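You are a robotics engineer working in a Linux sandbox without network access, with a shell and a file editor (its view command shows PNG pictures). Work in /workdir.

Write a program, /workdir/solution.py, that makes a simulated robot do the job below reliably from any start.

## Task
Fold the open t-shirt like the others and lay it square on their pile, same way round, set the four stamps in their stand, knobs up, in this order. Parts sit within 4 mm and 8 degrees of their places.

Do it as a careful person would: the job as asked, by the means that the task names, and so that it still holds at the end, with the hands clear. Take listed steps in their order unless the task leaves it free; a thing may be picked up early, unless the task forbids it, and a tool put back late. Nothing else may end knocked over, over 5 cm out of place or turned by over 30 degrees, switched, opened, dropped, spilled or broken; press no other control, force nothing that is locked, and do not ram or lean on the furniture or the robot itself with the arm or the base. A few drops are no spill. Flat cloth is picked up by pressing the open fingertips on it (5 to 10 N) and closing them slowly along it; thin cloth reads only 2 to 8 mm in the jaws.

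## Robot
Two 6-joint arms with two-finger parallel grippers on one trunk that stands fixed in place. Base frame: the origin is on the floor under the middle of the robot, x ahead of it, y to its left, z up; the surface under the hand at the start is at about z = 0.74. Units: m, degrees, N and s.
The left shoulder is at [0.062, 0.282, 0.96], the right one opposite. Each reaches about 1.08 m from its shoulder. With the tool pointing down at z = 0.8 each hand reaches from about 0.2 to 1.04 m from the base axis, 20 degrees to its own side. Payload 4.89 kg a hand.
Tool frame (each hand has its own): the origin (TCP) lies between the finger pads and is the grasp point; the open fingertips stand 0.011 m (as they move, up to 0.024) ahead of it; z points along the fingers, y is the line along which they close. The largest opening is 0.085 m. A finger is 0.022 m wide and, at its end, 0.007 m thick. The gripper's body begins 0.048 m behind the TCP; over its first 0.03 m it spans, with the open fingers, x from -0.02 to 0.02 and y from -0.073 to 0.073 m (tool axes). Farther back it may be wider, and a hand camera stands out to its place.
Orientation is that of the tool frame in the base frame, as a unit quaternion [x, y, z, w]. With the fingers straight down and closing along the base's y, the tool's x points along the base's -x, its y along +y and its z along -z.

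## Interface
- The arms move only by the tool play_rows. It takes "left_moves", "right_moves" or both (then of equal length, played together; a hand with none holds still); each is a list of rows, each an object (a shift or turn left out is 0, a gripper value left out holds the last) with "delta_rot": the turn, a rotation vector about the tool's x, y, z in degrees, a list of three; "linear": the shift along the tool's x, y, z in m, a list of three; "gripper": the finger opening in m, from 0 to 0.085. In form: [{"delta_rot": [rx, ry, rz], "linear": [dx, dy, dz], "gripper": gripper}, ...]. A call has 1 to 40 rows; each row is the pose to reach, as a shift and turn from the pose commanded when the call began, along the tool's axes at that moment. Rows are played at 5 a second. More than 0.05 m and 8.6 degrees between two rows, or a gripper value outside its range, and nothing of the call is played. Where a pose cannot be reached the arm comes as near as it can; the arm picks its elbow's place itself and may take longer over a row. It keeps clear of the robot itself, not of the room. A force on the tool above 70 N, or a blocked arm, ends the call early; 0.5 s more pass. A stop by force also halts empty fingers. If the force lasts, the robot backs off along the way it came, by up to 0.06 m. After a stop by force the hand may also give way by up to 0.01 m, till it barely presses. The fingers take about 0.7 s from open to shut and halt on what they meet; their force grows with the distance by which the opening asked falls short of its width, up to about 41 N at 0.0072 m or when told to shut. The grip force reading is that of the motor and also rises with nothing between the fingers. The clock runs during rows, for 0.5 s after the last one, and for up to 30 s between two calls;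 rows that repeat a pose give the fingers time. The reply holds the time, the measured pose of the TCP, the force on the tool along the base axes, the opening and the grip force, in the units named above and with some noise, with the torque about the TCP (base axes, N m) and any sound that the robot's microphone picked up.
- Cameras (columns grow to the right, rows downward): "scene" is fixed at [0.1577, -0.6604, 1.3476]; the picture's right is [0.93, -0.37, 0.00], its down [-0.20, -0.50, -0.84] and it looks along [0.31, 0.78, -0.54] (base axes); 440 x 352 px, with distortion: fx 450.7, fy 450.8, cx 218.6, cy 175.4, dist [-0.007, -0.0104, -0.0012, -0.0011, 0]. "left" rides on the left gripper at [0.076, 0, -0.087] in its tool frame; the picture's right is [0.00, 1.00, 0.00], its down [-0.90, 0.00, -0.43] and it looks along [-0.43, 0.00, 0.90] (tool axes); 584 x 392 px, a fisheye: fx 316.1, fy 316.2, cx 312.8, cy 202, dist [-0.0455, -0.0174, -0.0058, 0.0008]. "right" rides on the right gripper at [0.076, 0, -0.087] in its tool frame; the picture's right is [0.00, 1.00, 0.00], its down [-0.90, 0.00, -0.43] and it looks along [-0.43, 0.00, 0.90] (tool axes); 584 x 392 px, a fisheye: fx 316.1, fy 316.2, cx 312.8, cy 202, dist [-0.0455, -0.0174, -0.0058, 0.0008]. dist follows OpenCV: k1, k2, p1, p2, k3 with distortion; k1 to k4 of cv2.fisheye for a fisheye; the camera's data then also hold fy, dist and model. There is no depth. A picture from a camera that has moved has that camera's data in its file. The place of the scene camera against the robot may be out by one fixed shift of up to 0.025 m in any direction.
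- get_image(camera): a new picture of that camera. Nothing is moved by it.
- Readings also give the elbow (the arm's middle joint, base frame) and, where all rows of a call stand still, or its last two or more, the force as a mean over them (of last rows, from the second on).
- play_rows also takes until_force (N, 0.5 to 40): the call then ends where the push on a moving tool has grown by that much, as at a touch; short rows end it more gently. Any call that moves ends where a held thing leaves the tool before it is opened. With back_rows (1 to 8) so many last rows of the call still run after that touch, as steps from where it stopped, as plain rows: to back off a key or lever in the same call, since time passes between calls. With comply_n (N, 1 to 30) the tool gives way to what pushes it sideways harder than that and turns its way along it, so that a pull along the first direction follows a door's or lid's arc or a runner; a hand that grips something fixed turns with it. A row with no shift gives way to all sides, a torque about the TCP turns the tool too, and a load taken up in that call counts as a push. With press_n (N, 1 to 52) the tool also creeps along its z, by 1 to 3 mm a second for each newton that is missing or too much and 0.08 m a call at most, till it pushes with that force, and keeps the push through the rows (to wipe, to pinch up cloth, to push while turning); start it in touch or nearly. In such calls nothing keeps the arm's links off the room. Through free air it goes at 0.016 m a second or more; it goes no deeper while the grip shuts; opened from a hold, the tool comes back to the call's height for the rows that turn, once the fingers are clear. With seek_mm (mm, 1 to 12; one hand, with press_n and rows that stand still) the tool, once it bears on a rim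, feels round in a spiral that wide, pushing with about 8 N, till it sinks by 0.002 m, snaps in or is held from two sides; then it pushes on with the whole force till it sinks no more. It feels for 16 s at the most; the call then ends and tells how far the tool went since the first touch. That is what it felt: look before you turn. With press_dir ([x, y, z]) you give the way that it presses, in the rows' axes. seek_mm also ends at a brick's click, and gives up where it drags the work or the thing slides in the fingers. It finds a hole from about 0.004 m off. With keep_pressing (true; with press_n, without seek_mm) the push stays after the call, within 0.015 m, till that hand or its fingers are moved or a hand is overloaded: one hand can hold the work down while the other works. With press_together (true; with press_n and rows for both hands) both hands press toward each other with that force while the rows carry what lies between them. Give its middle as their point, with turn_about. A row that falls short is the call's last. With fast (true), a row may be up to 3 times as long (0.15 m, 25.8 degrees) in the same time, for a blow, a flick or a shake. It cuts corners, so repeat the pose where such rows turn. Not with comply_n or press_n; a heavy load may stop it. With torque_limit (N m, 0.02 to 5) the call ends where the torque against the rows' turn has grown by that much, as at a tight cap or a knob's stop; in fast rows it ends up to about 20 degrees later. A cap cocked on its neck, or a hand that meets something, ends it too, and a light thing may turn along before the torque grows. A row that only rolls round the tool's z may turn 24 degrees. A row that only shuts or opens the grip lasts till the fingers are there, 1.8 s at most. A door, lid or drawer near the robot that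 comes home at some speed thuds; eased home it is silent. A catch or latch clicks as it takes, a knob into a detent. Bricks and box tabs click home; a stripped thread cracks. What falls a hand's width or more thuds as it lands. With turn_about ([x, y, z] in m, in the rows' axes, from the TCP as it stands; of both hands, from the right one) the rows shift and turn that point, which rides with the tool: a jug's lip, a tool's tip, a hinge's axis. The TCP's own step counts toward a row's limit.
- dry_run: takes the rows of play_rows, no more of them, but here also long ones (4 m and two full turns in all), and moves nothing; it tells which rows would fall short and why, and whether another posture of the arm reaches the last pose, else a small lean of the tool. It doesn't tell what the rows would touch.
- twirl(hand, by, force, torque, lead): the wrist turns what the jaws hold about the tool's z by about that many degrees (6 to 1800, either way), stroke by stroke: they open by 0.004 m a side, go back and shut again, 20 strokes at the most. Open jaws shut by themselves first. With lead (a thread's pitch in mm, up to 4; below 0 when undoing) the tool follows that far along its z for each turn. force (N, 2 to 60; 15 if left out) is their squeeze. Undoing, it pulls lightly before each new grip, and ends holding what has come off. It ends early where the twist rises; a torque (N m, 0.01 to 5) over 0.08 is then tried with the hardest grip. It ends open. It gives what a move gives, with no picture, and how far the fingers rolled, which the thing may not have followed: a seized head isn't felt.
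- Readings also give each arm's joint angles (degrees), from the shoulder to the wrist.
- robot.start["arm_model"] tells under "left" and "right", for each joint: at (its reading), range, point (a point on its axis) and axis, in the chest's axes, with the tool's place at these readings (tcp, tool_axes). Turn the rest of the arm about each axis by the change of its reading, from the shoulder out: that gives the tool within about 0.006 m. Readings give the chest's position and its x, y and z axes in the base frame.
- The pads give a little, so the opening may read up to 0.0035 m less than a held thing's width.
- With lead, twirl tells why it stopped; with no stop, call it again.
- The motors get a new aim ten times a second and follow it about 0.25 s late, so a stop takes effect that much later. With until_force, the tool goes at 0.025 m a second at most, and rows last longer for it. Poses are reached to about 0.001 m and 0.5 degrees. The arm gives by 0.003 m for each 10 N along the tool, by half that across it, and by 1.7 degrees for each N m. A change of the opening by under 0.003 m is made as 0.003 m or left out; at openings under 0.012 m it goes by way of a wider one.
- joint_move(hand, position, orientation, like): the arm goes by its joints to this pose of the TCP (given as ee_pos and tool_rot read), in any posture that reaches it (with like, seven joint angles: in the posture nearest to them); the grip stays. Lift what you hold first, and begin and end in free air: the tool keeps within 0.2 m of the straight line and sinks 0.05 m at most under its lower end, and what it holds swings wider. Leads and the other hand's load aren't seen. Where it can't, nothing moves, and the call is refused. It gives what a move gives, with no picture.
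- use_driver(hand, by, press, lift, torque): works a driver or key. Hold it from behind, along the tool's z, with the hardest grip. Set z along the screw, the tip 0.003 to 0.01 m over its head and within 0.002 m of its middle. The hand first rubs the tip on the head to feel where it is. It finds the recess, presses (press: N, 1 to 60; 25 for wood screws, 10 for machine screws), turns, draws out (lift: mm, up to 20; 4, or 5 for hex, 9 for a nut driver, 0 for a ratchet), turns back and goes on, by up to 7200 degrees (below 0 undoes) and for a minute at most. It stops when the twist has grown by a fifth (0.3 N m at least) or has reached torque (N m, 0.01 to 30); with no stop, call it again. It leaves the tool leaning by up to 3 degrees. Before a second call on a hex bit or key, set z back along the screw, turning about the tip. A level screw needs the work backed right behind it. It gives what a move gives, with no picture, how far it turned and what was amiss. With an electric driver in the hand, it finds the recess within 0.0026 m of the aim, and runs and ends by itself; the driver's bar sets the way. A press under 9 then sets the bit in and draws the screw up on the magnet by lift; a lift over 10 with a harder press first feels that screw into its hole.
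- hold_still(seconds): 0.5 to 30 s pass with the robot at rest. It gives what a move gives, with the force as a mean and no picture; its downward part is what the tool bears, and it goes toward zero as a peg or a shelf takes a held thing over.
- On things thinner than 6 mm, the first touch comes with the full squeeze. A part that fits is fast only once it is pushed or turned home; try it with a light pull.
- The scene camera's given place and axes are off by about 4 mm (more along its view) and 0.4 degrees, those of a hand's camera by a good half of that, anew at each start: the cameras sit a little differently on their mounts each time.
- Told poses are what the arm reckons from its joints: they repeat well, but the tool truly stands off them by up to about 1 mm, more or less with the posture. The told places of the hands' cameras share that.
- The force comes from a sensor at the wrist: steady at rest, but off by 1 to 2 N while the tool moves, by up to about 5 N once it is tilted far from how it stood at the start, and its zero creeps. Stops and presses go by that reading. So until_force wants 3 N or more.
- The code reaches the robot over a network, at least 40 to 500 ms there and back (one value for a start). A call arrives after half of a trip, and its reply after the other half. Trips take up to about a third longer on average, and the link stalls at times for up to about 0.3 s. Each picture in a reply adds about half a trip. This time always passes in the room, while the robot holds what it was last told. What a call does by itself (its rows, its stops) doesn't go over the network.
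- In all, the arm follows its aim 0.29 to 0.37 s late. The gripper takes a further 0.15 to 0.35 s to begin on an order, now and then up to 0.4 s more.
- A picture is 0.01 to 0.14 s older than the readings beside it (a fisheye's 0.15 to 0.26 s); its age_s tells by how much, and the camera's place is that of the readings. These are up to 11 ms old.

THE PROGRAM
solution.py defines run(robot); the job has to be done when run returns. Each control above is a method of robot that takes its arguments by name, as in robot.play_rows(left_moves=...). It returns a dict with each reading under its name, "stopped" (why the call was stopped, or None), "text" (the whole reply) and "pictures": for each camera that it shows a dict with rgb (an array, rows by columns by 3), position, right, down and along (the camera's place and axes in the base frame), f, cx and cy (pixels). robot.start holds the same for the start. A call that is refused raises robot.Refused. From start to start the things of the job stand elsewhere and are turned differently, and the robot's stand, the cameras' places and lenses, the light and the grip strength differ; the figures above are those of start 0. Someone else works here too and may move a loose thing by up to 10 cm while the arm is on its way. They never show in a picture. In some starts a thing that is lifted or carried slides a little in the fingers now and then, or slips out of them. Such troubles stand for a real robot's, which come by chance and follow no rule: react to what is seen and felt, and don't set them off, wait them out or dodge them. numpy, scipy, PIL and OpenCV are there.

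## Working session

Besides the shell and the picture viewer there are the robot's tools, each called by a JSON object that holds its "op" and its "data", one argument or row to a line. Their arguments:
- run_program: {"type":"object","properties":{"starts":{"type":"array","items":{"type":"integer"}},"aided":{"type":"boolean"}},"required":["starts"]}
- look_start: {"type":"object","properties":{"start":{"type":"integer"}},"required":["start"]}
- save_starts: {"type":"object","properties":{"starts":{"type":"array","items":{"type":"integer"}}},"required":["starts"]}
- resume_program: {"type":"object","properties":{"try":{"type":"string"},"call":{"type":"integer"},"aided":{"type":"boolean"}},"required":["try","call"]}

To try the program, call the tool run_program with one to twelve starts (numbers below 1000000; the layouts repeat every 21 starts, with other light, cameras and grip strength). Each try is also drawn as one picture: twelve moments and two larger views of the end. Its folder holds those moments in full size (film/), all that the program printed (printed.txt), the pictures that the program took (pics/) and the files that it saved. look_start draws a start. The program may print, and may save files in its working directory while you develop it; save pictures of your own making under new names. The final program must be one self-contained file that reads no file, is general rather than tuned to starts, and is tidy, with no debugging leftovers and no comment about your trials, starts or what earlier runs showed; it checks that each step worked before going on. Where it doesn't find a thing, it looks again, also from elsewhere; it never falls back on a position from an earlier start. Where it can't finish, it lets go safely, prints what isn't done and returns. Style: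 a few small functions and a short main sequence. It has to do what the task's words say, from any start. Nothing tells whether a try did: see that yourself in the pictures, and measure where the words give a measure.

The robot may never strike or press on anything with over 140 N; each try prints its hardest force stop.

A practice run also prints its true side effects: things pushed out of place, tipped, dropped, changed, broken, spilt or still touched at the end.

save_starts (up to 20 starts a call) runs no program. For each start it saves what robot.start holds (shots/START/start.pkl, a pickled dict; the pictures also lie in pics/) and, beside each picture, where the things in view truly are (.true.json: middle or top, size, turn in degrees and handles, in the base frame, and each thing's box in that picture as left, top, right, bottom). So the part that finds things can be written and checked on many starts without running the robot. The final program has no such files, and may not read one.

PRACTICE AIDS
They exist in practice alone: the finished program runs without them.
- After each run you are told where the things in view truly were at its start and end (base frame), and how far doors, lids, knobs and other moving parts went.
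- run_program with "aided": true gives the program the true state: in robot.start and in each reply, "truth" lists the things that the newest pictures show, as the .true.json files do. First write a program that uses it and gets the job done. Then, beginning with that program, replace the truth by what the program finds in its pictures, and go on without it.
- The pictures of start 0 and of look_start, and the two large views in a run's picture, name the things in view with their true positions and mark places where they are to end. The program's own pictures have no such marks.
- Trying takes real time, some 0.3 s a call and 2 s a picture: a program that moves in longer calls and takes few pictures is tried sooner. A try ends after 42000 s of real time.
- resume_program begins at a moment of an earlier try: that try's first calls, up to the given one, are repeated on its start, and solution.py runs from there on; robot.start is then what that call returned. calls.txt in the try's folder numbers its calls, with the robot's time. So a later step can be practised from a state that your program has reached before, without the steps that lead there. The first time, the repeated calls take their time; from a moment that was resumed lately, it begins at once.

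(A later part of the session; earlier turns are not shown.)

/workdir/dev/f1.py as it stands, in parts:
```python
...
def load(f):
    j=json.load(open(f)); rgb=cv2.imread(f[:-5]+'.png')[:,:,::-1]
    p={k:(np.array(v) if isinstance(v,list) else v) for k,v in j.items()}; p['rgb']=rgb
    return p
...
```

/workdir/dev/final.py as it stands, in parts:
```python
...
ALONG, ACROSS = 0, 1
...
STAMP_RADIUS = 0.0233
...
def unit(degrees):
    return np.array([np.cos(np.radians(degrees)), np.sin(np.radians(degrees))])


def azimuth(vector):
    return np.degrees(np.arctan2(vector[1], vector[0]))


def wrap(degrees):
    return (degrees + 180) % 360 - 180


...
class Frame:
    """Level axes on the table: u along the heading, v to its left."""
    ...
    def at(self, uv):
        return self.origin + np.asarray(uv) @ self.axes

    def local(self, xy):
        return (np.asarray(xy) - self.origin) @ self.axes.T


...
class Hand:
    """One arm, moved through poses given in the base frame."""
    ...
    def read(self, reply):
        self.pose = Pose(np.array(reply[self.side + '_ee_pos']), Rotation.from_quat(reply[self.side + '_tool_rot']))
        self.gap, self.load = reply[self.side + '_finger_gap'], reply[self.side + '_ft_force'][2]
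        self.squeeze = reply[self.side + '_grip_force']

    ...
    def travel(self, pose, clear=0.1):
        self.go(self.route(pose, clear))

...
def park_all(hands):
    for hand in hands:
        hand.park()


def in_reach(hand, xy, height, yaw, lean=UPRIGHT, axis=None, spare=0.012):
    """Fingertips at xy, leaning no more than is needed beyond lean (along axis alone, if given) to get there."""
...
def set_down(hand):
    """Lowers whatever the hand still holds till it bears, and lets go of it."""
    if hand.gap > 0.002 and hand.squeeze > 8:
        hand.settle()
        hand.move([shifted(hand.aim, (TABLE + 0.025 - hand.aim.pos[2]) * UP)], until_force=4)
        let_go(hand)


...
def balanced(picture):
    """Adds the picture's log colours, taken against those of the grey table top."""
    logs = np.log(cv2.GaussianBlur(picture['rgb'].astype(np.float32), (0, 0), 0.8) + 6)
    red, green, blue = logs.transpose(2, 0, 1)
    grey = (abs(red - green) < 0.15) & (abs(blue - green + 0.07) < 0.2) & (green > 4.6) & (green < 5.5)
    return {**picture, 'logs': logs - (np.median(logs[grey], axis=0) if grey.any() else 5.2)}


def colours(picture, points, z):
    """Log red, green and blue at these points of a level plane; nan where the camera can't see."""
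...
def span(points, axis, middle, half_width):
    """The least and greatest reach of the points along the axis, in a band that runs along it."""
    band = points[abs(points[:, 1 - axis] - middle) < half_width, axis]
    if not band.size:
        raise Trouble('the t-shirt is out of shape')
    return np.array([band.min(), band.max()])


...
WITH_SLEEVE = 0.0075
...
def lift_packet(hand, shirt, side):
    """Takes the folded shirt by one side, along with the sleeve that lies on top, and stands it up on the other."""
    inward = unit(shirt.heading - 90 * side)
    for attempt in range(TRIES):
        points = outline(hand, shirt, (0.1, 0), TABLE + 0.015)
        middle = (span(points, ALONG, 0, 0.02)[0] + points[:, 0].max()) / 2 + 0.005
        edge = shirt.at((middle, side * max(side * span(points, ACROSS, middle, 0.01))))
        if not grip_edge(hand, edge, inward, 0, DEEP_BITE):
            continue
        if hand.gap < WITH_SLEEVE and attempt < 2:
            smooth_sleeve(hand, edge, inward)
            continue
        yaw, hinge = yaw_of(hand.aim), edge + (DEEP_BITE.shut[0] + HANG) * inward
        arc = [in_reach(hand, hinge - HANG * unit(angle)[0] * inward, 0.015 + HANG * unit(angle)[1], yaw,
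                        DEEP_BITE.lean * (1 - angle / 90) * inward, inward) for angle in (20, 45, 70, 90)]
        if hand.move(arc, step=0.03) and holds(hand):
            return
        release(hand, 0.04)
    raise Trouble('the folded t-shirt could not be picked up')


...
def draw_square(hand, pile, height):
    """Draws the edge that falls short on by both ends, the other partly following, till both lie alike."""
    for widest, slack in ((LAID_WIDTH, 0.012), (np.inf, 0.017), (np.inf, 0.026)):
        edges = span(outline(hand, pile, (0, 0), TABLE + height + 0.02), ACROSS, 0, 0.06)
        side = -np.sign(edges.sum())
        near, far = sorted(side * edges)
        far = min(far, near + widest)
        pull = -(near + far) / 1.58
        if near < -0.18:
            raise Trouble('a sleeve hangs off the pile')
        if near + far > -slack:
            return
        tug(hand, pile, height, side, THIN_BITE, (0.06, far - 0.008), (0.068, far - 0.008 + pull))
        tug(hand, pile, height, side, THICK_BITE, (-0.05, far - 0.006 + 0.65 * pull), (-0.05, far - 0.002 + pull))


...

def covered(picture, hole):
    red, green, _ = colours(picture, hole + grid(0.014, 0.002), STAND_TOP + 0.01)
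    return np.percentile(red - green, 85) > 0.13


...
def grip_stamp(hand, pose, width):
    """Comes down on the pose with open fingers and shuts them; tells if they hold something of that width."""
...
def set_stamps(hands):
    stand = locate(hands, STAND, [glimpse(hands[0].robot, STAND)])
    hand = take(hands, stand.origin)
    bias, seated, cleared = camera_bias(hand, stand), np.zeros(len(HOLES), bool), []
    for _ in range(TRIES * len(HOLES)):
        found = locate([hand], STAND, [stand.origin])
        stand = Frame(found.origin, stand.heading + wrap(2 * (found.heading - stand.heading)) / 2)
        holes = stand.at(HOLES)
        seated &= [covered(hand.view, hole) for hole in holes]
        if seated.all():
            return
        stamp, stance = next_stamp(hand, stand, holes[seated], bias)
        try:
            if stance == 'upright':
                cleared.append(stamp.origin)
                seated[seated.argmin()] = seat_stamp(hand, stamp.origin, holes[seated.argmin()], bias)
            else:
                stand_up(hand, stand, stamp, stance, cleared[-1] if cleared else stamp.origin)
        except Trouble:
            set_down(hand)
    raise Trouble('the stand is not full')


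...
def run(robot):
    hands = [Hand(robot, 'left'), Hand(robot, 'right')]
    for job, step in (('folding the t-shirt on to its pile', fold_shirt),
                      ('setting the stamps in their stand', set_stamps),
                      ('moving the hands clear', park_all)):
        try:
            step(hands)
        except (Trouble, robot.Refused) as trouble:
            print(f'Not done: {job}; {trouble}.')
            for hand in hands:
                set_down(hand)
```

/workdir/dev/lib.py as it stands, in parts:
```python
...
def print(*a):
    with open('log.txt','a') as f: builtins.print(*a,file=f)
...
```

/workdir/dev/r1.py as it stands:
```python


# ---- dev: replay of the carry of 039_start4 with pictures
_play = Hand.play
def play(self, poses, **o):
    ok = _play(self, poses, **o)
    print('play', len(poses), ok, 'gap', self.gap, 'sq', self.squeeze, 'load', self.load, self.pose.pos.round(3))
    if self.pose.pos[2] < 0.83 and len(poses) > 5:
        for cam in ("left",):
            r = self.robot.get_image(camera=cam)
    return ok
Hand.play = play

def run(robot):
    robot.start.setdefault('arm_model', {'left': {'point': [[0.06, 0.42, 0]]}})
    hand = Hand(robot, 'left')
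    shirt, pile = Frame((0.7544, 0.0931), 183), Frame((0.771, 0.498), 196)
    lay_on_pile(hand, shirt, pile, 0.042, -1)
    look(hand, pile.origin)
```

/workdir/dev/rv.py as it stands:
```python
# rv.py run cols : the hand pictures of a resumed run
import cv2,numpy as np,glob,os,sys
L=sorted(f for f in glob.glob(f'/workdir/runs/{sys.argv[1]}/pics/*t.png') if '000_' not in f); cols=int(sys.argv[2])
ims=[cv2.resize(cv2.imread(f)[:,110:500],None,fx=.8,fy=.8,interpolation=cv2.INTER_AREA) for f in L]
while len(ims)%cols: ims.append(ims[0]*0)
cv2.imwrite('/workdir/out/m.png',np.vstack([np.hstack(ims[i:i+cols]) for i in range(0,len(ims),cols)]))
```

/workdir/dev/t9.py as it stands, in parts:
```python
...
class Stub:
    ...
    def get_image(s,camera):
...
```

{"op": "resume_program", "data": {
  "try": "039_start4",
  "call": 86,
  "aided": true
}}

```text
start 4: the program ran to its end; ended at 143 s after 33 calls; force stops 0; side effects: none; picture: runs/041_start4/film.png
truly, at the start (base frame, m): blue t-shirt middle [0.744, 0.1, 0.742], its own corners (two of the hem, then the upper outer ends) [[0.966, 0.278, 0.742], [0.984, -0.054, 0.742], [0.642, -0.158, 0.743], [0.616, 0.346, 0.743]], the middle of its top edge [0.541, 0.089, 0.742], 100% lying open; round stamp middle [0.825, -0.194, 0.763], turned -135.0 degrees; round stamp middle [0.903, -0.417, 0.763], turned 20.0 degrees; round stamp middle [0.921, -0.295, 0.763], turned 89.0 degrees; round stamp middle [0.758, -0.325, 0.763], turned 95.0 degrees; stamp stand middle [0.685, -0.3, 0.749], turned 90.0 degrees; kit case middle [0.395, -0.26, 0.757], turned -90.0 degrees; napkin middle [0.37, 0.11, 0.741], its own corners [[0.206, -0.023, 0.741], [0.502, -0.053, 0.742], [0.528, 0.242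, 0.741], [0.242, 0.272, 0.741]], 99% lying open
truly, at the end (base frame, m): blue t-shirt middle [0.793, 0.453, 0.802], its own corners (two of the hem, then the upper outer ends) [[0.84, 0.416, 0.805], [0.845, 0.466, 0.792], [0.776, 0.424, 0.802], [0.747, 0.5, 0.782]], the middle of its top edge [0.685, 0.407, 0.789], 20% lying open; round stamp middle [0.825, -0.194, 0.763], turned -135.0 degrees; round stamp middle [0.903, -0.417, 0.763], turned 20.0 degrees; round stamp middle [0.921, -0.295, 0.763], turned 89.0 degrees; round stamp middle [0.758, -0.325, 0.763], turned 95.0 degrees; folded blue t-shirt middle [0.771, 0.498, 0.771], turned 106.0 degrees; folded blue t-shirt middle [0.772, 0.49, 0.75], turned 104.0 degrees; kit case middle [0.395, -0.26, 0.757], turned -90.0 degrees; hexagonal resist block middle [0.5, 0.395, 0.758], turned -73.0 degrees
play 14 True gap 0.0852 sq 0.0 load -0.3 [0.707 0.058 1.02 ]
play 1 True gap 0.0852 sq 0.0 load -0.1 [0.707 0.058 1.02 ]
play 10 True gap 0.0753 sq 0.0 load 1.3 [0.659 0.01  0.816]
play 2 True gap 0.0753 sq 0.1 load 1.3 [0.659 0.011 0.786]
play 6 True gap 0.0753 sq 0.4 load 1.1 [0.656 0.063 0.786]
play 10 True gap 0.0084 sq 30.1 load 2.1 [0.657 0.049 0.777]
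play 8 True gap 0.0075 sq 27.7 load -0.8 [0.65  0.188 0.899]
play 9 True gap 0.0072 sq 27.8 load -0.7 [0.804 0.351 0.949]
play 1 True gap 0.0072 sq 27.5 load -0.8 [0.804 0.351 0.949]
play 10 True gap 0.0069 sq 26.3 load 0.7 [0.759 0.5   0.819]
play 7 True gap 0.0399 sq 0.0 load -1.2 [0.746 0.548 0.84 ]
play 10 True gap 0.0852 sq 0.1 load 0.1 [0.83  0.505 1.021]
play 1 True gap 0.0852 sq 0.0 load 0.3 [0.83  0.505 1.021]
```

```bash
cd /workdir; cat dev/final.py dev/r1.py | sed 's/if hand.gap < WITH_SLEEVE and attempt < 2:/if attempt < 1:/' > solution.py
```

```text
(no output)
```

{"op": "resume_program", "data": {
  "try": "039_start4",
  "call": 86,
  "aided": true
}}

```text
start 4: the program ran to its end; ended at 163 s after 50 calls; force stops 0; side effects: none; picture: runs/042_start4/film.png
truly, at the start (base frame, m): blue t-shirt middle [0.744, 0.1, 0.742], its own corners (two of the hem, then the upper outer ends) [[0.966, 0.278, 0.742], [0.984, -0.054, 0.742], [0.642, -0.158, 0.743], [0.616, 0.346, 0.743]], the middle of its top edge [0.541, 0.089, 0.742], 100% lying open; round stamp middle [0.825, -0.194, 0.763], turned -135.0 degrees; round stamp middle [0.903, -0.417, 0.763], turned 20.0 degrees; round stamp middle [0.921, -0.295, 0.763], turned 89.0 degrees; round stamp middle [0.758, -0.325, 0.763], turned 95.0 degrees; stamp stand middle [0.685, -0.3, 0.749], turned 90.0 degrees; kit case middle [0.395, -0.26, 0.757], turned -90.0 degrees; napkin middle [0.37, 0.11, 0.741], its own corners [[0.206, -0.023, 0.741], [0.502, -0.053, 0.742], [0.528, 0.242, 0.741], [0.242, 0.272, 0.741]], 99% lying open
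truly, at the end (base frame, m): blue t-shirt middle [0.793, 0.452, 0.8], its own corners (two of the hem, then the upper outer ends) [[0.84, 0.409, 0.795], [0.84, 0.468, 0.798], [0.777, 0.416, 0.8], [0.743, 0.527, 0.79]], the middle of its top edge [0.685, 0.403, 0.786], 20% lying open; round stamp middle [0.825, -0.194, 0.763], turned -135.0 degrees; round stamp middle [0.903, -0.417, 0.763], turned 20.0 degrees; round stamp middle [0.921, -0.295, 0.763], turned 89.0 degrees; round stamp middle [0.758, -0.325, 0.763], turned 95.0 degrees; folded blue t-shirt middle [0.771, 0.498, 0.771], turned 106.0 degrees; folded blue t-shirt middle [0.772, 0.49, 0.75], turned 104.0 degrees; kit case middle [0.395, -0.26, 0.757], turned -90.0 degrees; hexagonal resist block middle [0.5, 0.395, 0.758], turned -73.0 degrees
play 14 True gap 0.0852 sq 0.0 load -0.3 [0.707 0.058 1.02 ]
play 1 True gap 0.0852 sq 0.0 load -0.1 [0.707 0.058 1.02 ]
play 10 True gap 0.0753 sq 0.0 load 1.3 [0.66  0.01  0.816]
play 2 True gap 0.0753 sq 0.2 load 1.3 [0.66  0.011 0.786]
play 6 True gap 0.0753 sq 0.4 load 1.0 [0.656 0.063 0.786]
play 10 True gap 0.0063 sq 19.3 load 1.8 [0.658 0.048 0.776]
play 3 True gap 0.0063 sq 18.9 load 1.5 [0.659 0.014 0.771]
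play 5 True gap 0.0405 sq 0.1 load 1.0 [ 0.66  -0.007  0.791]
play 18 True gap 0.0 sq 21.0 load 0.8 [ 0.66  -0.011  0.81 ]
play 10 True gap 0.0852 sq 0.0 load 0.2 [0.707 0.059 1.021]
play 1 True gap 0.0852 sq 0.0 load 0.2 [0.707 0.059 1.021]
play 10 True gap 0.0753 sq 0.1 load 1.2 [ 0.658 -0.008  0.816]
play 2 True gap 0.0753 sq 0.0 load 1.3 [ 0.658 -0.008  0.786]
play 6 True gap 0.0753 sq 0.2 load 1.1 [0.655 0.045 0.786]
play 10 True gap 0.0084 sq 19.8 load 1.6 [0.656 0.031 0.776]
play 8 True gap 0.0081 sq 18.8 load -0.7 [0.649 0.169 0.899]
play 10 True gap 0.0081 sq 19.1 load -0.8 [0.804 0.351 0.949]
play 1 True gap 0.0081 sq 18.8 load -0.6 [0.803 0.351 0.948]
play 9 True gap 0.0081 sq 19.1 load -0.4 [0.759 0.5   0.819]
play 7 True gap 0.0399 sq 0.0 load -0.9 [0.745 0.548 0.84 ]
play 10 True gap 0.0852 sq 0.1 load -0.2 [0.831 0.505 1.021]
play 1 True gap 0.0852 sq 0.0 load 0.1 [0.831 0.504 1.021]
```

```bash
cd /workdir; python3 dev/rv.py 042_start4 6
```

```text
(no output)
```

View /workdir/out/m.png

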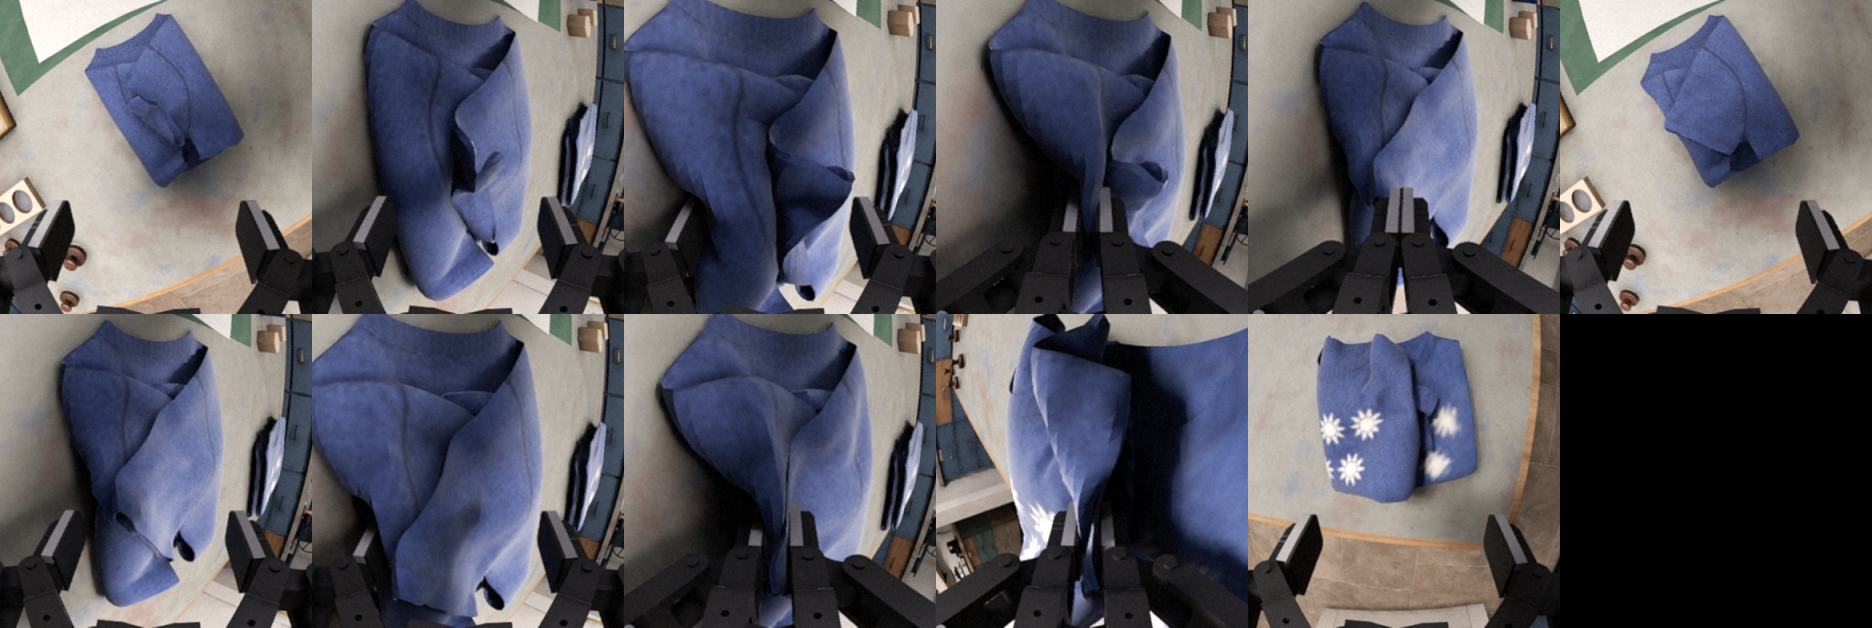

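```bash
cd /workdir; python3 - <<'E'
s=open('dev/final.py').read()
def rep(a,b):
    global s
    assert s.count(a)==1,a
    s=s.replace(a,b)
rep("""        edge = shirt.at((middle, side * max(side * span(points, ACROSS, middle, 0.01))))
""","""        reach = np.median([max(side * span(points, ACROSS, middle + off, 0.01)) for off in (-0.04, 0, 0.04)])
        edge = shirt.at((middle, side * reach))
""")
open('dev/final.py','w').write(s)
E
cat > dev/h3.py <<'E'


# ---- dev harness: stamps only; the first and third stamp are turned upside down
_seat, _stand, _next = seat_stamp, stand_up, next_stamp
STATE = {'n': 0, 'flip': False}
def turn_by(hand, stamp, lean, height):
    ahead = azimuth(stamp.origin - hand.base)
    yaw = ahead + np.clip(wrap(stamp.heading - ahead), -160, 160)
    pose = in_reach(hand, stamp.at((-0.004 * np.sign(lean), 0)), height, yaw, -lean * unit(stamp.heading))
    ok = grip_stamp(hand, pose, 2 * STAMP_RADIUS)
    print('   harness grip', ok, lean)
    if ok:
        hand.travel(in_reach(hand, stamp.origin, 0.06, yaw, lean * unit(stamp.heading)), clear=0.13)
        set_down(hand)

def seat_stamp(hand, centre, hole, bias):
    STATE['n'] += 1
    if STATE['n'] in (2, 5):
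        turn_by(hand, Frame(centre, azimuth(centre - hand.base) + 90), 46, 0.002)
        STATE['flip'] = True
        return False
    return _seat(hand, centre, hole, bias)

def stand_up(hand, stand, stamp, stance, spot):
    if STATE['flip'] and stance == 'fallen':
        STATE['flip'] = False
        return turn_by(hand, stamp, -35, 0.008)
    return _stand(hand, stand, stamp, stance, spot)

def next_stamp(hand, stand, taken, bias):
    stamp, stance = _next(hand, stand, taken, bias)
    r = hand.robot.get_image(camera=hand.side)
    ts = [t for t in r.get('truth') or [] if t['name'] == 'round stamp']
    t = min(ts, key=lambda t: np.linalg.norm(np.array(t['centre'][:2]) - stamp.origin)) if ts else None
    print('seated', len(taken), stance, stand.local(stamp.origin).round(3), round(wrap(stamp.heading - azimuth(stamp.origin - hand.base))),
          t and ('tilt', t['tilt'], ((stamp.origin - t['centre'][:2]) * 1e3).round().tolist()))
    return stamp, stance

def run(robot):
    hands = [Hand(robot, 'left'), Hand(robot, 'right')]
    try:
        set_stamps(hands)
    except Trouble as e:
        print('NOT DONE', e)
    park_all(hands)
E
cat dev/final.py dev/h3.py > solution.py
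```

```text
(no output)
```

{"op": "run_program", "data": {
  "starts": [18,8,9,4],
  "aided": true
}}

```text
start 18: the program ran to its end; ended at 580 s after 646 calls; force stops 0; side effects: pt stamp0 on the floor; picture: runs/043_start18/film.png
truly, at the start (base frame, m): blue t-shirt middle [0.806, -0.25, 0.742], its own corners (two of the hem, then the upper outer ends) [[0.583, -0.428, 0.742], [0.566, -0.096, 0.742], [0.908, 0.008, 0.743], [0.934, -0.496, 0.743]], the middle of its top edge [1.009, -0.239, 0.742], 100% lying open; round stamp middle [0.771, 0.147, 0.763], turned -76.0 degrees; round stamp middle [0.657, 0.232, 0.763], turned -23.0 degrees; round stamp middle [0.722, 0.048, 0.763], turned -4.0 degrees; round stamp middle [0.6, 0.093, 0.763], turned -89.0 degrees
truly, at the end (base frame, m): blue t-shirt middle [0.806, -0.25, 0.742], its own corners (two of the hem, then the upper outer ends) [[0.583, -0.428, 0.742], [0.566, -0.096, 0.742], [0.908, 0.008, 0.743], [0.934, -0.496, 0.743]], the middle of its top edge [1.009, -0.239, 0.742], 100% lying open; round stamp middle [0.574, 0.111, 0.019], turned 85.0 degrees; round stamp middle [0.865, 0.122, 0.769], turned -26.0 degrees; round stamp middle [0.866, 0.066, 0.769], turned 1.0 degrees; round stamp middle [0.866, 0.178, 0.769], turned -75.0 degrees
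seated 0 upright [-0.103  0.142] 29 ('tilt', 0, [1.0, 1.0])
seated 1 upright [-0.003  0.093] 21 ('tilt', 0, [1.0, 1.0])
   harness grip True 46
seated 1 upright [0.085 0.207] 17 ('tilt', 0, [0.0, 1.0])
seated 2 upright [-0.059  0.264] 31 ('tilt', 0, [1.0, 1.0])
seated 3 fallen [0.    0.085] -92 ('tilt', 91, [9.0, 18.0])
   harness grip True -35
seated 3 fallen [0.012 0.081] -88 ('tilt', 111, [5.0, 10.0])
seated 3 upright [-0.047  0.295] 32 ('tilt', 0, [1.0, 1.0])
   harness grip True 46
seated 3 fallen [-0.041  0.294] -89 ('tilt', 91, [8.0, 19.0])
   harness grip True -35
seated 3 fallen [-0.032  0.282] -94 ('tilt', 111, [8.0, 9.0])
NOT DONE a stamp was not found

start 8: the program ran to its end; ended at 328 s after 254 calls; force stops 0; side effects: none; picture: runs/043_start8/film.png
truly, at the start (base frame, m): blue t-shirt middle [0.506, -0.25, 0.742], its own corners (two of the hem, then the upper outer ends) [[0.283, -0.428, 0.742], [0.266, -0.096, 0.742], [0.608, 0.008, 0.743], [0.634, -0.496, 0.743]], the middle of its top edge [0.709, -0.239, 0.742], 100% lying open; round stamp middle [0.372, 0.023, 0.763], turned 159.0 degrees; round stamp middle [0.34, 0.112, 0.763], turned -35.0 degrees; round stamp middle [0.453, 0.128, 0.763], turned 5.0 degrees; round stamp middle [0.429, 0.231, 0.763], turned -81.0 degrees; stamp stand middle [0.565, 0.15, 0.749], turned -90.0 degrees; napkin middle [0.88, -0.26, 0.741], its own corners [[1.044, -0.128, 0.741], [0.748, -0.097, 0.742], [0.722, -0.392, 0.741], [1.008, -0.422, 0.741]], 99% lying open; kit case middle [0.855, 0.11, 0.757], turned 90.0 degrees; hexagonal resist block middle [0.75, -0.545, 0.758], turned 107.0 degrees
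truly, at the end (base frame, m): blue t-shirt middle [0.506, -0.25, 0.742], its own corners (two of the hem, then the upper outer ends) [[0.283, -0.428, 0.742], [0.266, -0.096, 0.742], [0.608, 0.008, 0.743], [0.634, -0.496, 0.743]], the middle of its top edge [0.709, -0.239, 0.742], 100% lying open; round stamp middle [0.565, 0.065, 0.769], turned 176.0 degrees; round stamp middle [0.565, 0.177, 0.769], turned -13.0 degrees; round stamp middle [0.565, 0.122, 0.769], turned -135.0 degrees; round stamp middle [0.566, 0.234, 0.769], turned 91.0 degrees; folded blue t-shirt middle [0.437, -0.609, 0.771], turned -80.0 degrees; folded blue t-shirt middle [0.437, -0.6, 0.75], turned -83.0 degrees; hexagonal resist block middle [0.75, -0.545, 0.758], turned 107.0 degrees
seated 0 upright [-0.124  0.193] 52 ('tilt', 0, [-1.0, 1.0])
seated 1 upright [-0.02   0.112] 37 ('tilt', 0, [-1.0, 0.0])
   harness grip True 46
seated 1 fallen [-0.014  0.11 ] -88 ('tilt', 91, [10.0, 15.0])
   harness grip True -35
seated 1 fallen [-0.007  0.101] -93 ('tilt', 111, [7.0, 7.0])
seated 1 upright [-0.046  0.123] 40 ('tilt', 0, [-1.0, 0.0])
seated 2 upright [-0.038  0.223] 48 ('tilt', 0, [-1.0, 0.0])
seated 3 upright [0.082 0.136] 27 ('tilt', 0, [-1.0, 0.0])
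   harness grip True 46
seated 3 fallen [0.086 0.134] -89 ('tilt', 91, [8.0, 16.0])
   harness grip True -35
seated 3 fallen [0.099 0.133] -91 ('tilt', 111, [2.0, 10.0])
seated 3 upright [0.06  0.154] 31 ('tilt', 0, [-1.0, 0.0])

start 9: the program ran to its end; ended at 351 s after 297 calls; force stops 0; side effects: none; picture: runs/043_start9/film.png
truly, at the start (base frame, m): blue t-shirt middle [0.744, 0.25, 0.742], its own corners (two of the hem, then the upper outer ends) [[0.966, 0.428, 0.742], [0.984, 0.096, 0.742], [0.642, -0.008, 0.743], [0.616, 0.496, 0.743]], the middle of its top edge [0.541, 0.239, 0.742], 100% lying open; round stamp middle [0.874, 0.031, 0.763], turned -140.0 degrees; round stamp middle [0.849, -0.147, 0.763], turned 6.0 degrees; round stamp middle [0.84, -0.058, 0.763], turned 106.0 degrees; round stamp middle [0.955, -0.162, 0.763], turned -105.0 degrees; kit case middle [0.395, -0.11, 0.757], turned -90.0 degrees; stamp stand middle [0.685, -0.15, 0.749], turned 90.0 degrees; hexagonal resist block middle [0.5, 0.545, 0.758], turned -73.0 degrees; blue indigo pot middle [0.425, 0.545, 0.766], turned -90.0 degrees; folded blue t-shirt middle [0.776, 0.655, 0.771], turned 98.0 degrees
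truly, at the end (base frame, m): blue t-shirt middle [0.744, 0.25, 0.742], its own corners (two of the hem, then the upper outer ends) [[0.966, 0.428, 0.742], [0.984, 0.096, 0.742], [0.642, -0.008, 0.743], [0.616, 0.496, 0.743]], the middle of its top edge [0.541, 0.239, 0.742], 100% lying open; round stamp middle [0.686, -0.178, 0.769], turned -148.0 degrees; round stamp middle [0.685, -0.234, 0.769], turned 3.0 degrees; round stamp middle [0.685, -0.121, 0.769], turned 172.0 degrees; round stamp middle [0.685, -0.065, 0.769], turned -26.0 degrees; blue indigo pot middle [0.425, 0.545, 0.766], turned -90.0 degrees; hexagonal resist block middle [0.5, 0.545, 0.758], turned -73.0 degrees; red madder pot middle [0.387, 0.625, 0.766], turned -90.0 degrees; square resist block middle [0.462, 0.625, 0.758], turned -73.0 degrees; triangular resist block middle [0.356, 0.547, 0.758], turned -73.0 degrees; purple logwood pot middle [0.312, 0.625, 0.766], turned -90.0 degrees; yellow weld pot middle [0.275, 0.545, 0.766], turned -90.0 degrees; napkin middle [0.37, 0.26, 0.741], its own corners [[0.206, 0.127, 0.741], [0.502, 0.097, 0.742], [0.528, 0.392, 0.741], [0.242, 0.422, 0.741]], 99% lying open; folded blue t-shirt middle [0.776, 0.655, 0.771], turned 98.0 degrees
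seated 0 upright [ 0.004 -0.164] -19 ('tilt', 0, [-0.0, -1.0])
seated 1 upright [ 0.094 -0.155] -25 ('tilt', 0, [-0.0, 0.0])
   harness grip True 46
seated 1 upright [ 0.183 -0.189] -29 ('tilt', 0, [-1.0, 0.0])
seated 2 fallen [ 0.098 -0.151] -89 ('tilt', 91, [-10.0, 16.0])
   harness grip True -35
seated 2 fallen [ 0.108 -0.144] -82 ('tilt', 111, [-4.0, 9.0])
seated 2 upright [ 0.18  -0.155] -30 ('tilt', 0, [-1.0, -0.0])
seated 3 upright [-0.01  -0.269] -16 ('tilt', 0, [-1.0, 0.0])
   harness grip True 46
seated 3 fallen [-0.001 -0.266] -85 ('tilt', 91, [-7.0, 20.0])
   harness grip True -35
seated 3 fallen [ 0.009 -0.258] -65 ('tilt', 111, [-4.0, 10.0])
seated 3 upright [-0.009 -0.228] -17 ('tilt', 0, [-1.0, -0.0])

start 4: the program ran to its end; ended at 456 s after 358 calls; force stops 0; side effects: none; picture: runs/043_start4/film.png
truly, at the start (base frame, m): blue t-shirt middle [0.744, 0.1, 0.742], its own corners (two of the hem, then the upper outer ends) [[0.966, 0.278, 0.742], [0.984, -0.054, 0.742], [0.642, -0.158, 0.743], [0.616, 0.346, 0.743]], the middle of its top edge [0.541, 0.089, 0.742], 100% lying open; round stamp middle [0.825, -0.194, 0.763], turned -135.0 degrees; round stamp middle [0.903, -0.417, 0.763], turned 20.0 degrees; round stamp middle [0.921, -0.295, 0.763], turned 89.0 degrees; round stamp middle [0.758, -0.325, 0.763], turned 95.0 degrees; stamp stand middle [0.685, -0.3, 0.749], turned 90.0 degrees; kit case middle [0.395, -0.26, 0.757], turned -90.0 degrees; napkin middle [0.37, 0.11, 0.741], its own corners [[0.206, -0.023, 0.741], [0.502, -0.053, 0.742], [0.528, 0.242, 0.741], [0.242, 0.272, 0.741]], 99% lying open
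truly, at the end (base frame, m): blue t-shirt middle [0.744, 0.1, 0.742], its own corners (two of the hem, then the upper outer ends) [[0.966, 0.278, 0.742], [0.984, -0.054, 0.742], [0.642, -0.158, 0.743], [0.616, 0.346, 0.743]], the middle of its top edge [0.541, 0.089, 0.742], 100% lying open; round stamp middle [0.684, -0.273, 0.769], turned -18.0 degrees; round stamp middle [0.684, -0.217, 0.769], turned 136.0 degrees; round stamp middle [0.684, -0.385, 0.769], turned 84.0 degrees; round stamp middle [0.685, -0.329, 0.769], turned 96.0 degrees; red madder pot middle [0.387, 0.475, 0.766], turned -90.0 degrees; square resist block middle [0.462, 0.475, 0.758], turned -73.0 degrees; purple logwood pot middle [0.312, 0.475, 0.766], turned -90.0 degrees; blue indigo pot middle [0.425, 0.395, 0.766], turned -90.0 degrees; hexagonal resist block middle [0.5, 0.395, 0.758], turned -73.0 degrees; triangular resist block middle [0.356, 0.397, 0.758], turned -73.0 degrees; yellow weld pot middle [0.275, 0.395, 0.766], turned -90.0 degrees; kit case middle [0.395, -0.26, 0.757], turned -90.0 degrees; folded blue t-shirt middle [0.771, 0.498, 0.771], turned 106.0 degrees; folded blue t-shirt middle [0.772, 0.49, 0.75], turned 104.0 degrees
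seated 0 upright [ 0.008 -0.238] -8 ('tilt', 0, [0.0, -0.0])
seated 1 upright [ 0.108 -0.141] -16 ('tilt', 0, [0.0, -0.0])
   harness grip True 46
seated 1 upright [-0.024 -0.075] -8 ('tilt', 0, [-0.0, -0.0])
seated 2 fallen [ 0.112 -0.137] -89 ('tilt', 91, [-8.0, 17.0])
   harness grip True -35
seated 2 fallen [ 0.122 -0.127] -78 ('tilt', 111, [-5.0, 8.0])
seated 2 upright [-0.027 -0.06 ] -8 ('tilt', 0, [0.0, -0.0])
seated 3 upright [-0.114 -0.219] 0 ('tilt', 0, [-0.0, 0.0])
   harness grip True 46
seated 3 fallen [-0.11  -0.202] -89 ('tilt', 91, [-2.0, 19.0])
   harness grip True -35
seated 3 fallen [-0.096 -0.204] -93 ('tilt', 111, [0.0, 9.0])
seated 3 upright [-0.105 -0.19 ] -1 ('tilt', 0, [0.0, -0.0])
```

```bash
cd /workdir; python3 - <<'E'
s=open('dev/final.py').read()
def rep(a,b):
    global s
    assert s.count(a)==1,a
    s=s.replace(a,b)
rep("""                stand_up(hand, stand, stamp, stance, cleared[-1] if cleared else stamp.origin)
""","""                stand_up(hand, stand, stamp, stance, roomiest(cleared or [stamp.origin], stand))
""")
rep('''def stand_up(''','''def roomiest(spots, stand):
    """The spot that keeps best off both the stand and the table's edge."""
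    return min(spots, key=lambda spot: abs(np.linalg.norm(spot - stand.origin) - 0.15))


def stand_up(''')
open('dev/final.py','w').write(s)
E
sed -i 's/turn_by(hand, stamp, -35, 0.008)/turn_by(hand, stamp, -45, 0.008)/; s/in (2, 5)/in (1, 3)/' dev/h3.py; cat dev/final.py dev/h3.py > solution.py
```

```text
(no output)
```

{"op": "run_program", "data": {
  "starts": [18,8,9],
  "aided": true
}}

```text
start 18: the program ran to its end; ended at 376 s after 317 calls; force stops 0; side effects: none; picture: runs/044_start18/film.png
truly, at the start (base frame, m): blue t-shirt middle [0.806, -0.25, 0.742], its own corners (two of the hem, then the upper outer ends) [[0.583, -0.428, 0.742], [0.566, -0.096, 0.742], [0.908, 0.008, 0.743], [0.934, -0.496, 0.743]], the middle of its top edge [1.009, -0.239, 0.742], 100% lying open; round stamp middle [0.771, 0.147, 0.763], turned -76.0 degrees; round stamp middle [0.657, 0.232, 0.763], turned -23.0 degrees; round stamp middle [0.722, 0.048, 0.763], turned -4.0 degrees; round stamp middle [0.6, 0.093, 0.763], turned -89.0 degrees
truly, at the end (base frame, m): blue t-shirt middle [0.806, -0.25, 0.742], its own corners (two of the hem, then the upper outer ends) [[0.583, -0.428, 0.742], [0.566, -0.096, 0.742], [0.908, 0.008, 0.743], [0.934, -0.496, 0.743]], the middle of its top edge [1.009, -0.239, 0.742], 100% lying open; round stamp middle [0.865, 0.066, 0.769], turned -79.0 degrees; round stamp middle [0.864, 0.178, 0.769], turned -22.0 degrees; round stamp middle [0.866, 0.122, 0.769], turned 122.0 degrees; round stamp middle [0.865, 0.234, 0.769], turned -72.0 degrees
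seated 0 upright [-0.103  0.141] 29 ('tilt', 0, [1.0, 1.0])
   harness grip True 46
seated 0 upright [-0.003  0.092] 21 ('tilt', 0, [1.0, 1.0])
seated 1 fallen [-0.098  0.136] -91 ('tilt', 91, [9.0, 17.0])
   harness grip True -45
seated 1 upturned [-0.105  0.14 ] 90 ('tilt', 180, [-0.0, 0.0])
seated 1 fallen [-0.106  0.143] -2 ('tilt', 111, [-10.0, 3.0])
seated 1 upright [-0.08   0.167] 29 ('tilt', 0, [1.0, 1.0])
   harness grip True 46
seated 1 fallen [-0.085  0.15 ] -92 ('tilt', 91, [11.0, 16.0])
   harness grip True -45
seated 1 upturned [-0.092  0.154] 90 ('tilt', 180, [-1.0, 0.0])
seated 1 fallen [-0.105  0.143] -3 ('tilt', 111, [-9.0, 4.0])
seated 1 upright [-0.091  0.169] 29 ('tilt', 0, [0.0, 1.0])
seated 2 upright [0.081 0.208] 17 ('tilt', 0, [0.0, 1.0])
seated 3 upright [-0.059  0.264] 31 ('tilt', 0, [1.0, 1.0])

start 8: the program ran to its end; ended at 370 s after 282 calls; force stops 0; side effects: none; picture: runs/044_start8/film.png
truly, at the start (base frame, m): blue t-shirt middle [0.506, -0.25, 0.742], its own corners (two of the hem, then the upper outer ends) [[0.283, -0.428, 0.742], [0.266, -0.096, 0.742], [0.608, 0.008, 0.743], [0.634, -0.496, 0.743]], the middle of its top edge [0.709, -0.239, 0.742], 100% lying open; round stamp middle [0.372, 0.023, 0.763], turned 159.0 degrees; round stamp middle [0.34, 0.112, 0.763], turned -35.0 degrees; round stamp middle [0.453, 0.128, 0.763], turned 5.0 degrees; round stamp middle [0.429, 0.231, 0.763], turned -81.0 degrees; stamp stand middle [0.565, 0.15, 0.749], turned -90.0 degrees; napkin middle [0.88, -0.26, 0.741], its own corners [[1.044, -0.128, 0.741], [0.748, -0.097, 0.742], [0.722, -0.392, 0.741], [1.008, -0.422, 0.741]], 99% lying open; kit case middle [0.855, 0.11, 0.757], turned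 90.0 degrees; hexagonal resist block middle [0.75, -0.545, 0.758], turned 107.0 degrees
truly, at the end (base frame, m): blue t-shirt middle [0.506, -0.25, 0.742], its own corners (two of the hem, then the upper outer ends) [[0.283, -0.428, 0.742], [0.266, -0.096, 0.742], [0.608, 0.008, 0.743], [0.634, -0.496, 0.743]], the middle of its top edge [0.709, -0.239, 0.742], 100% lying open; round stamp middle [0.565, 0.121, 0.769], turned -107.0 degrees; round stamp middle [0.565, 0.177, 0.769], turned -13.0 degrees; round stamp middle [0.565, 0.065, 0.769], turned 6.0 degrees; round stamp middle [0.565, 0.233, 0.769], turned -75.0 degrees; folded blue t-shirt middle [0.437, -0.609, 0.771], turned -80.0 degrees; folded blue t-shirt middle [0.437, -0.6, 0.75], turned -83.0 degrees; hexagonal resist block middle [0.75, -0.545, 0.758], turned 107.0 degrees
seated 0 upright [-0.125  0.193] 52 ('tilt', 0, [-2.0, 0.0])
   harness grip True 46
seated 0 upright [-0.02   0.111] 37 ('tilt', 0, [-2.0, 1.0])
seated 1 fallen [-0.125  0.187] -93 ('tilt', 91, [15.0, 10.0])
   harness grip True -45
seated 1 upturned [-0.131  0.193] 90 ('tilt', 180, [-1.0, -1.0])
seated 1 fallen [-0.022  0.112] 93 ('tilt', 111, [-8.0, -9.0])
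seated 1 upright [-0.049  0.124] 40 ('tilt', 0, [-1.0, 1.0])
   harness grip True 46
seated 1 fallen [-0.045  0.12 ] -92 ('tilt', 91, [13.0, 12.0])
   harness grip True -45
seated 1 upturned [-0.052  0.125] 90 ('tilt', 180, [-2.0, -1.0])
seated 1 fallen [-0.051  0.125] 92 ('tilt', 111, [-9.0, -9.0])
seated 1 upright [-0.078  0.139] 44 ('tilt', 0, [-1.0, -0.0])
seated 2 upright [-0.034  0.225] 48 ('tilt', 0, [-1.0, 1.0])
seated 3 upright [0.082 0.137] 27 ('tilt', 0, [-2.0, 0.0])

start 9: the program ran to its end; ended at 391 s after 348 calls; force stops 0; side effects: pt stamp0 on the floor; picture: runs/044_start9/film.png
truly, at the start (base frame, m): blue t-shirt middle [0.744, 0.25, 0.742], its own corners (two of the hem, then the upper outer ends) [[0.966, 0.428, 0.742], [0.984, 0.096, 0.742], [0.642, -0.008, 0.743], [0.616, 0.496, 0.743]], the middle of its top edge [0.541, 0.239, 0.742], 100% lying open; round stamp middle [0.874, 0.031, 0.763], turned -140.0 degrees; round stamp middle [0.849, -0.147, 0.763], turned 6.0 degrees; round stamp middle [0.84, -0.058, 0.763], turned 106.0 degrees; round stamp middle [0.955, -0.162, 0.763], turned -105.0 degrees; kit case middle [0.395, -0.11, 0.757], turned -90.0 degrees; stamp stand middle [0.685, -0.15, 0.749], turned 90.0 degrees; hexagonal resist block middle [0.5, 0.545, 0.758], turned -73.0 degrees; blue indigo pot middle [0.425, 0.545, 0.766], turned -90.0 degrees; folded blue t-shirt middle [0.776, 0.655, 0.771], turned 98.0 degrees
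truly, at the end (base frame, m): blue t-shirt middle [0.744, 0.25, 0.742], its own corners (two of the hem, then the upper outer ends) [[0.966, 0.428, 0.742], [0.984, 0.096, 0.742], [0.642, -0.008, 0.743], [0.616, 0.496, 0.743]], the middle of its top edge [0.541, 0.239, 0.742], 100% lying open; round stamp middle [1.124, -0.203, 0.019], turned -142.0 degrees; round stamp middle [0.685, -0.177, 0.769], turned 87.0 degrees; round stamp middle [0.685, -0.234, 0.769], turned 97.0 degrees; round stamp middle [0.685, -0.122, 0.769], turned -95.0 degrees; blue indigo pot middle [0.425, 0.545, 0.766], turned -90.0 degrees; hexagonal resist block middle [0.5, 0.545, 0.758], turned -73.0 degrees; red madder pot middle [0.387, 0.625, 0.766], turned -90.0 degrees; square resist block middle [0.462, 0.625, 0.758], turned -73.0 degrees; triangular resist block middle [0.356, 0.547, 0.758], turned -73.0 degrees; purple logwood pot middle [0.312, 0.625, 0.766], turned -90.0 degrees; yellow weld pot middle [0.275, 0.545, 0.766], turned -90.0 degrees; napkin middle [0.37, 0.26, 0.741], its own corners [[0.206, 0.127, 0.741], [0.502, 0.097, 0.742], [0.528, 0.392, 0.741], [0.242, 0.422, 0.741]], 99% lying open; folded blue t-shirt middle [0.776, 0.655, 0.771], turned 98.0 degrees
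seated 0 upright [ 0.004 -0.164] -19 ('tilt', 0, [-1.0, -1.0])
   harness grip True 46
seated 0 upright [ 0.094 -0.155] -25 ('tilt', 0, [-0.0, -0.0])
seated 1 upright [ 0.183 -0.189] -29 ('tilt', 0, [-1.0, -0.0])
   harness grip True 46
seated 1 fallen [ 0.192 -0.185] -86 ('tilt', 91, [-11.0, 17.0])
   harness grip True -45
seated 1 upturned [ 0.192 -0.196] 90 None
seated 1 fallen [ 0.009 -0.154] -84 ('tilt', 91, [-10.0, 16.0])
seated 1 upright [ 0.006 -0.15 ] -19 ('tilt', 0, [-1.0, -0.0])
seated 2 upright [-0.008 -0.27 ] -16 ('tilt', 0, [-1.0, -0.0])
NOT DONE a stamp was not found
```

```bash
cd /workdir; python3 - <<'E'
s=open('dev/final.py').read()
def rep(a,b):
    global s
    assert s.count(a)==1,a
    s=s.replace(a,b)
rep("""        if seated.all():
""","""        cleared = [spot for spot in cleared if not covered(hand.view, spot)]
        if seated.all():
""")
rep("""def covered(picture, hole):
    red, green, _ = colours(picture, hole + grid""","""def covered(picture, place):
    red, green, _ = colours(picture, place + grid""")
open('dev/final.py','w').write(s)
rep("if hand.gap < WITH_SLEEVE and attempt < 2:","print('bite', hand.gap, round(reach, 3))\n        if attempt < 1 or hand.gap < WITH_SLEEVE and attempt < 2:")
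rep("        if near < -0.18:","        print('draw', side, round(near, 3), round(far, 3))\n        if near < -0.18:")
rep("                      ('setting the stamps in their stand', set_stamps),\n","")
open('solution.py','w').write(s)
E
python3 -W error -c "
import sys;sys.path.insert(0,'dev')
import final as F,numpy as np
from f1 import load
p=F.balanced(load('runs/039_start165/pics/555_left.json')); print(F.covered(p,np.array([.3,.1])),F.covered(p,np.array([.732,.032])),F.covered(p,np.array([.771,.147])))"
```

```text
False True False
Exception ignored in: <_io.FileIO name='runs/039_start165/pics/555_left.json' mode='rb' closefd=True>
Traceback (most recent call last):
  File "/workdir/dev/f1.py", line 7, in load
    j=json.load(open(f)); rgb=cv2.imread(f[:-5]+'.png')[:,:,::-1]
ResourceWarning: unclosed file <_io.TextIOWrapper name='runs/039_start165/pics/555_left.json' mode='r' encoding='UTF-8'>
```

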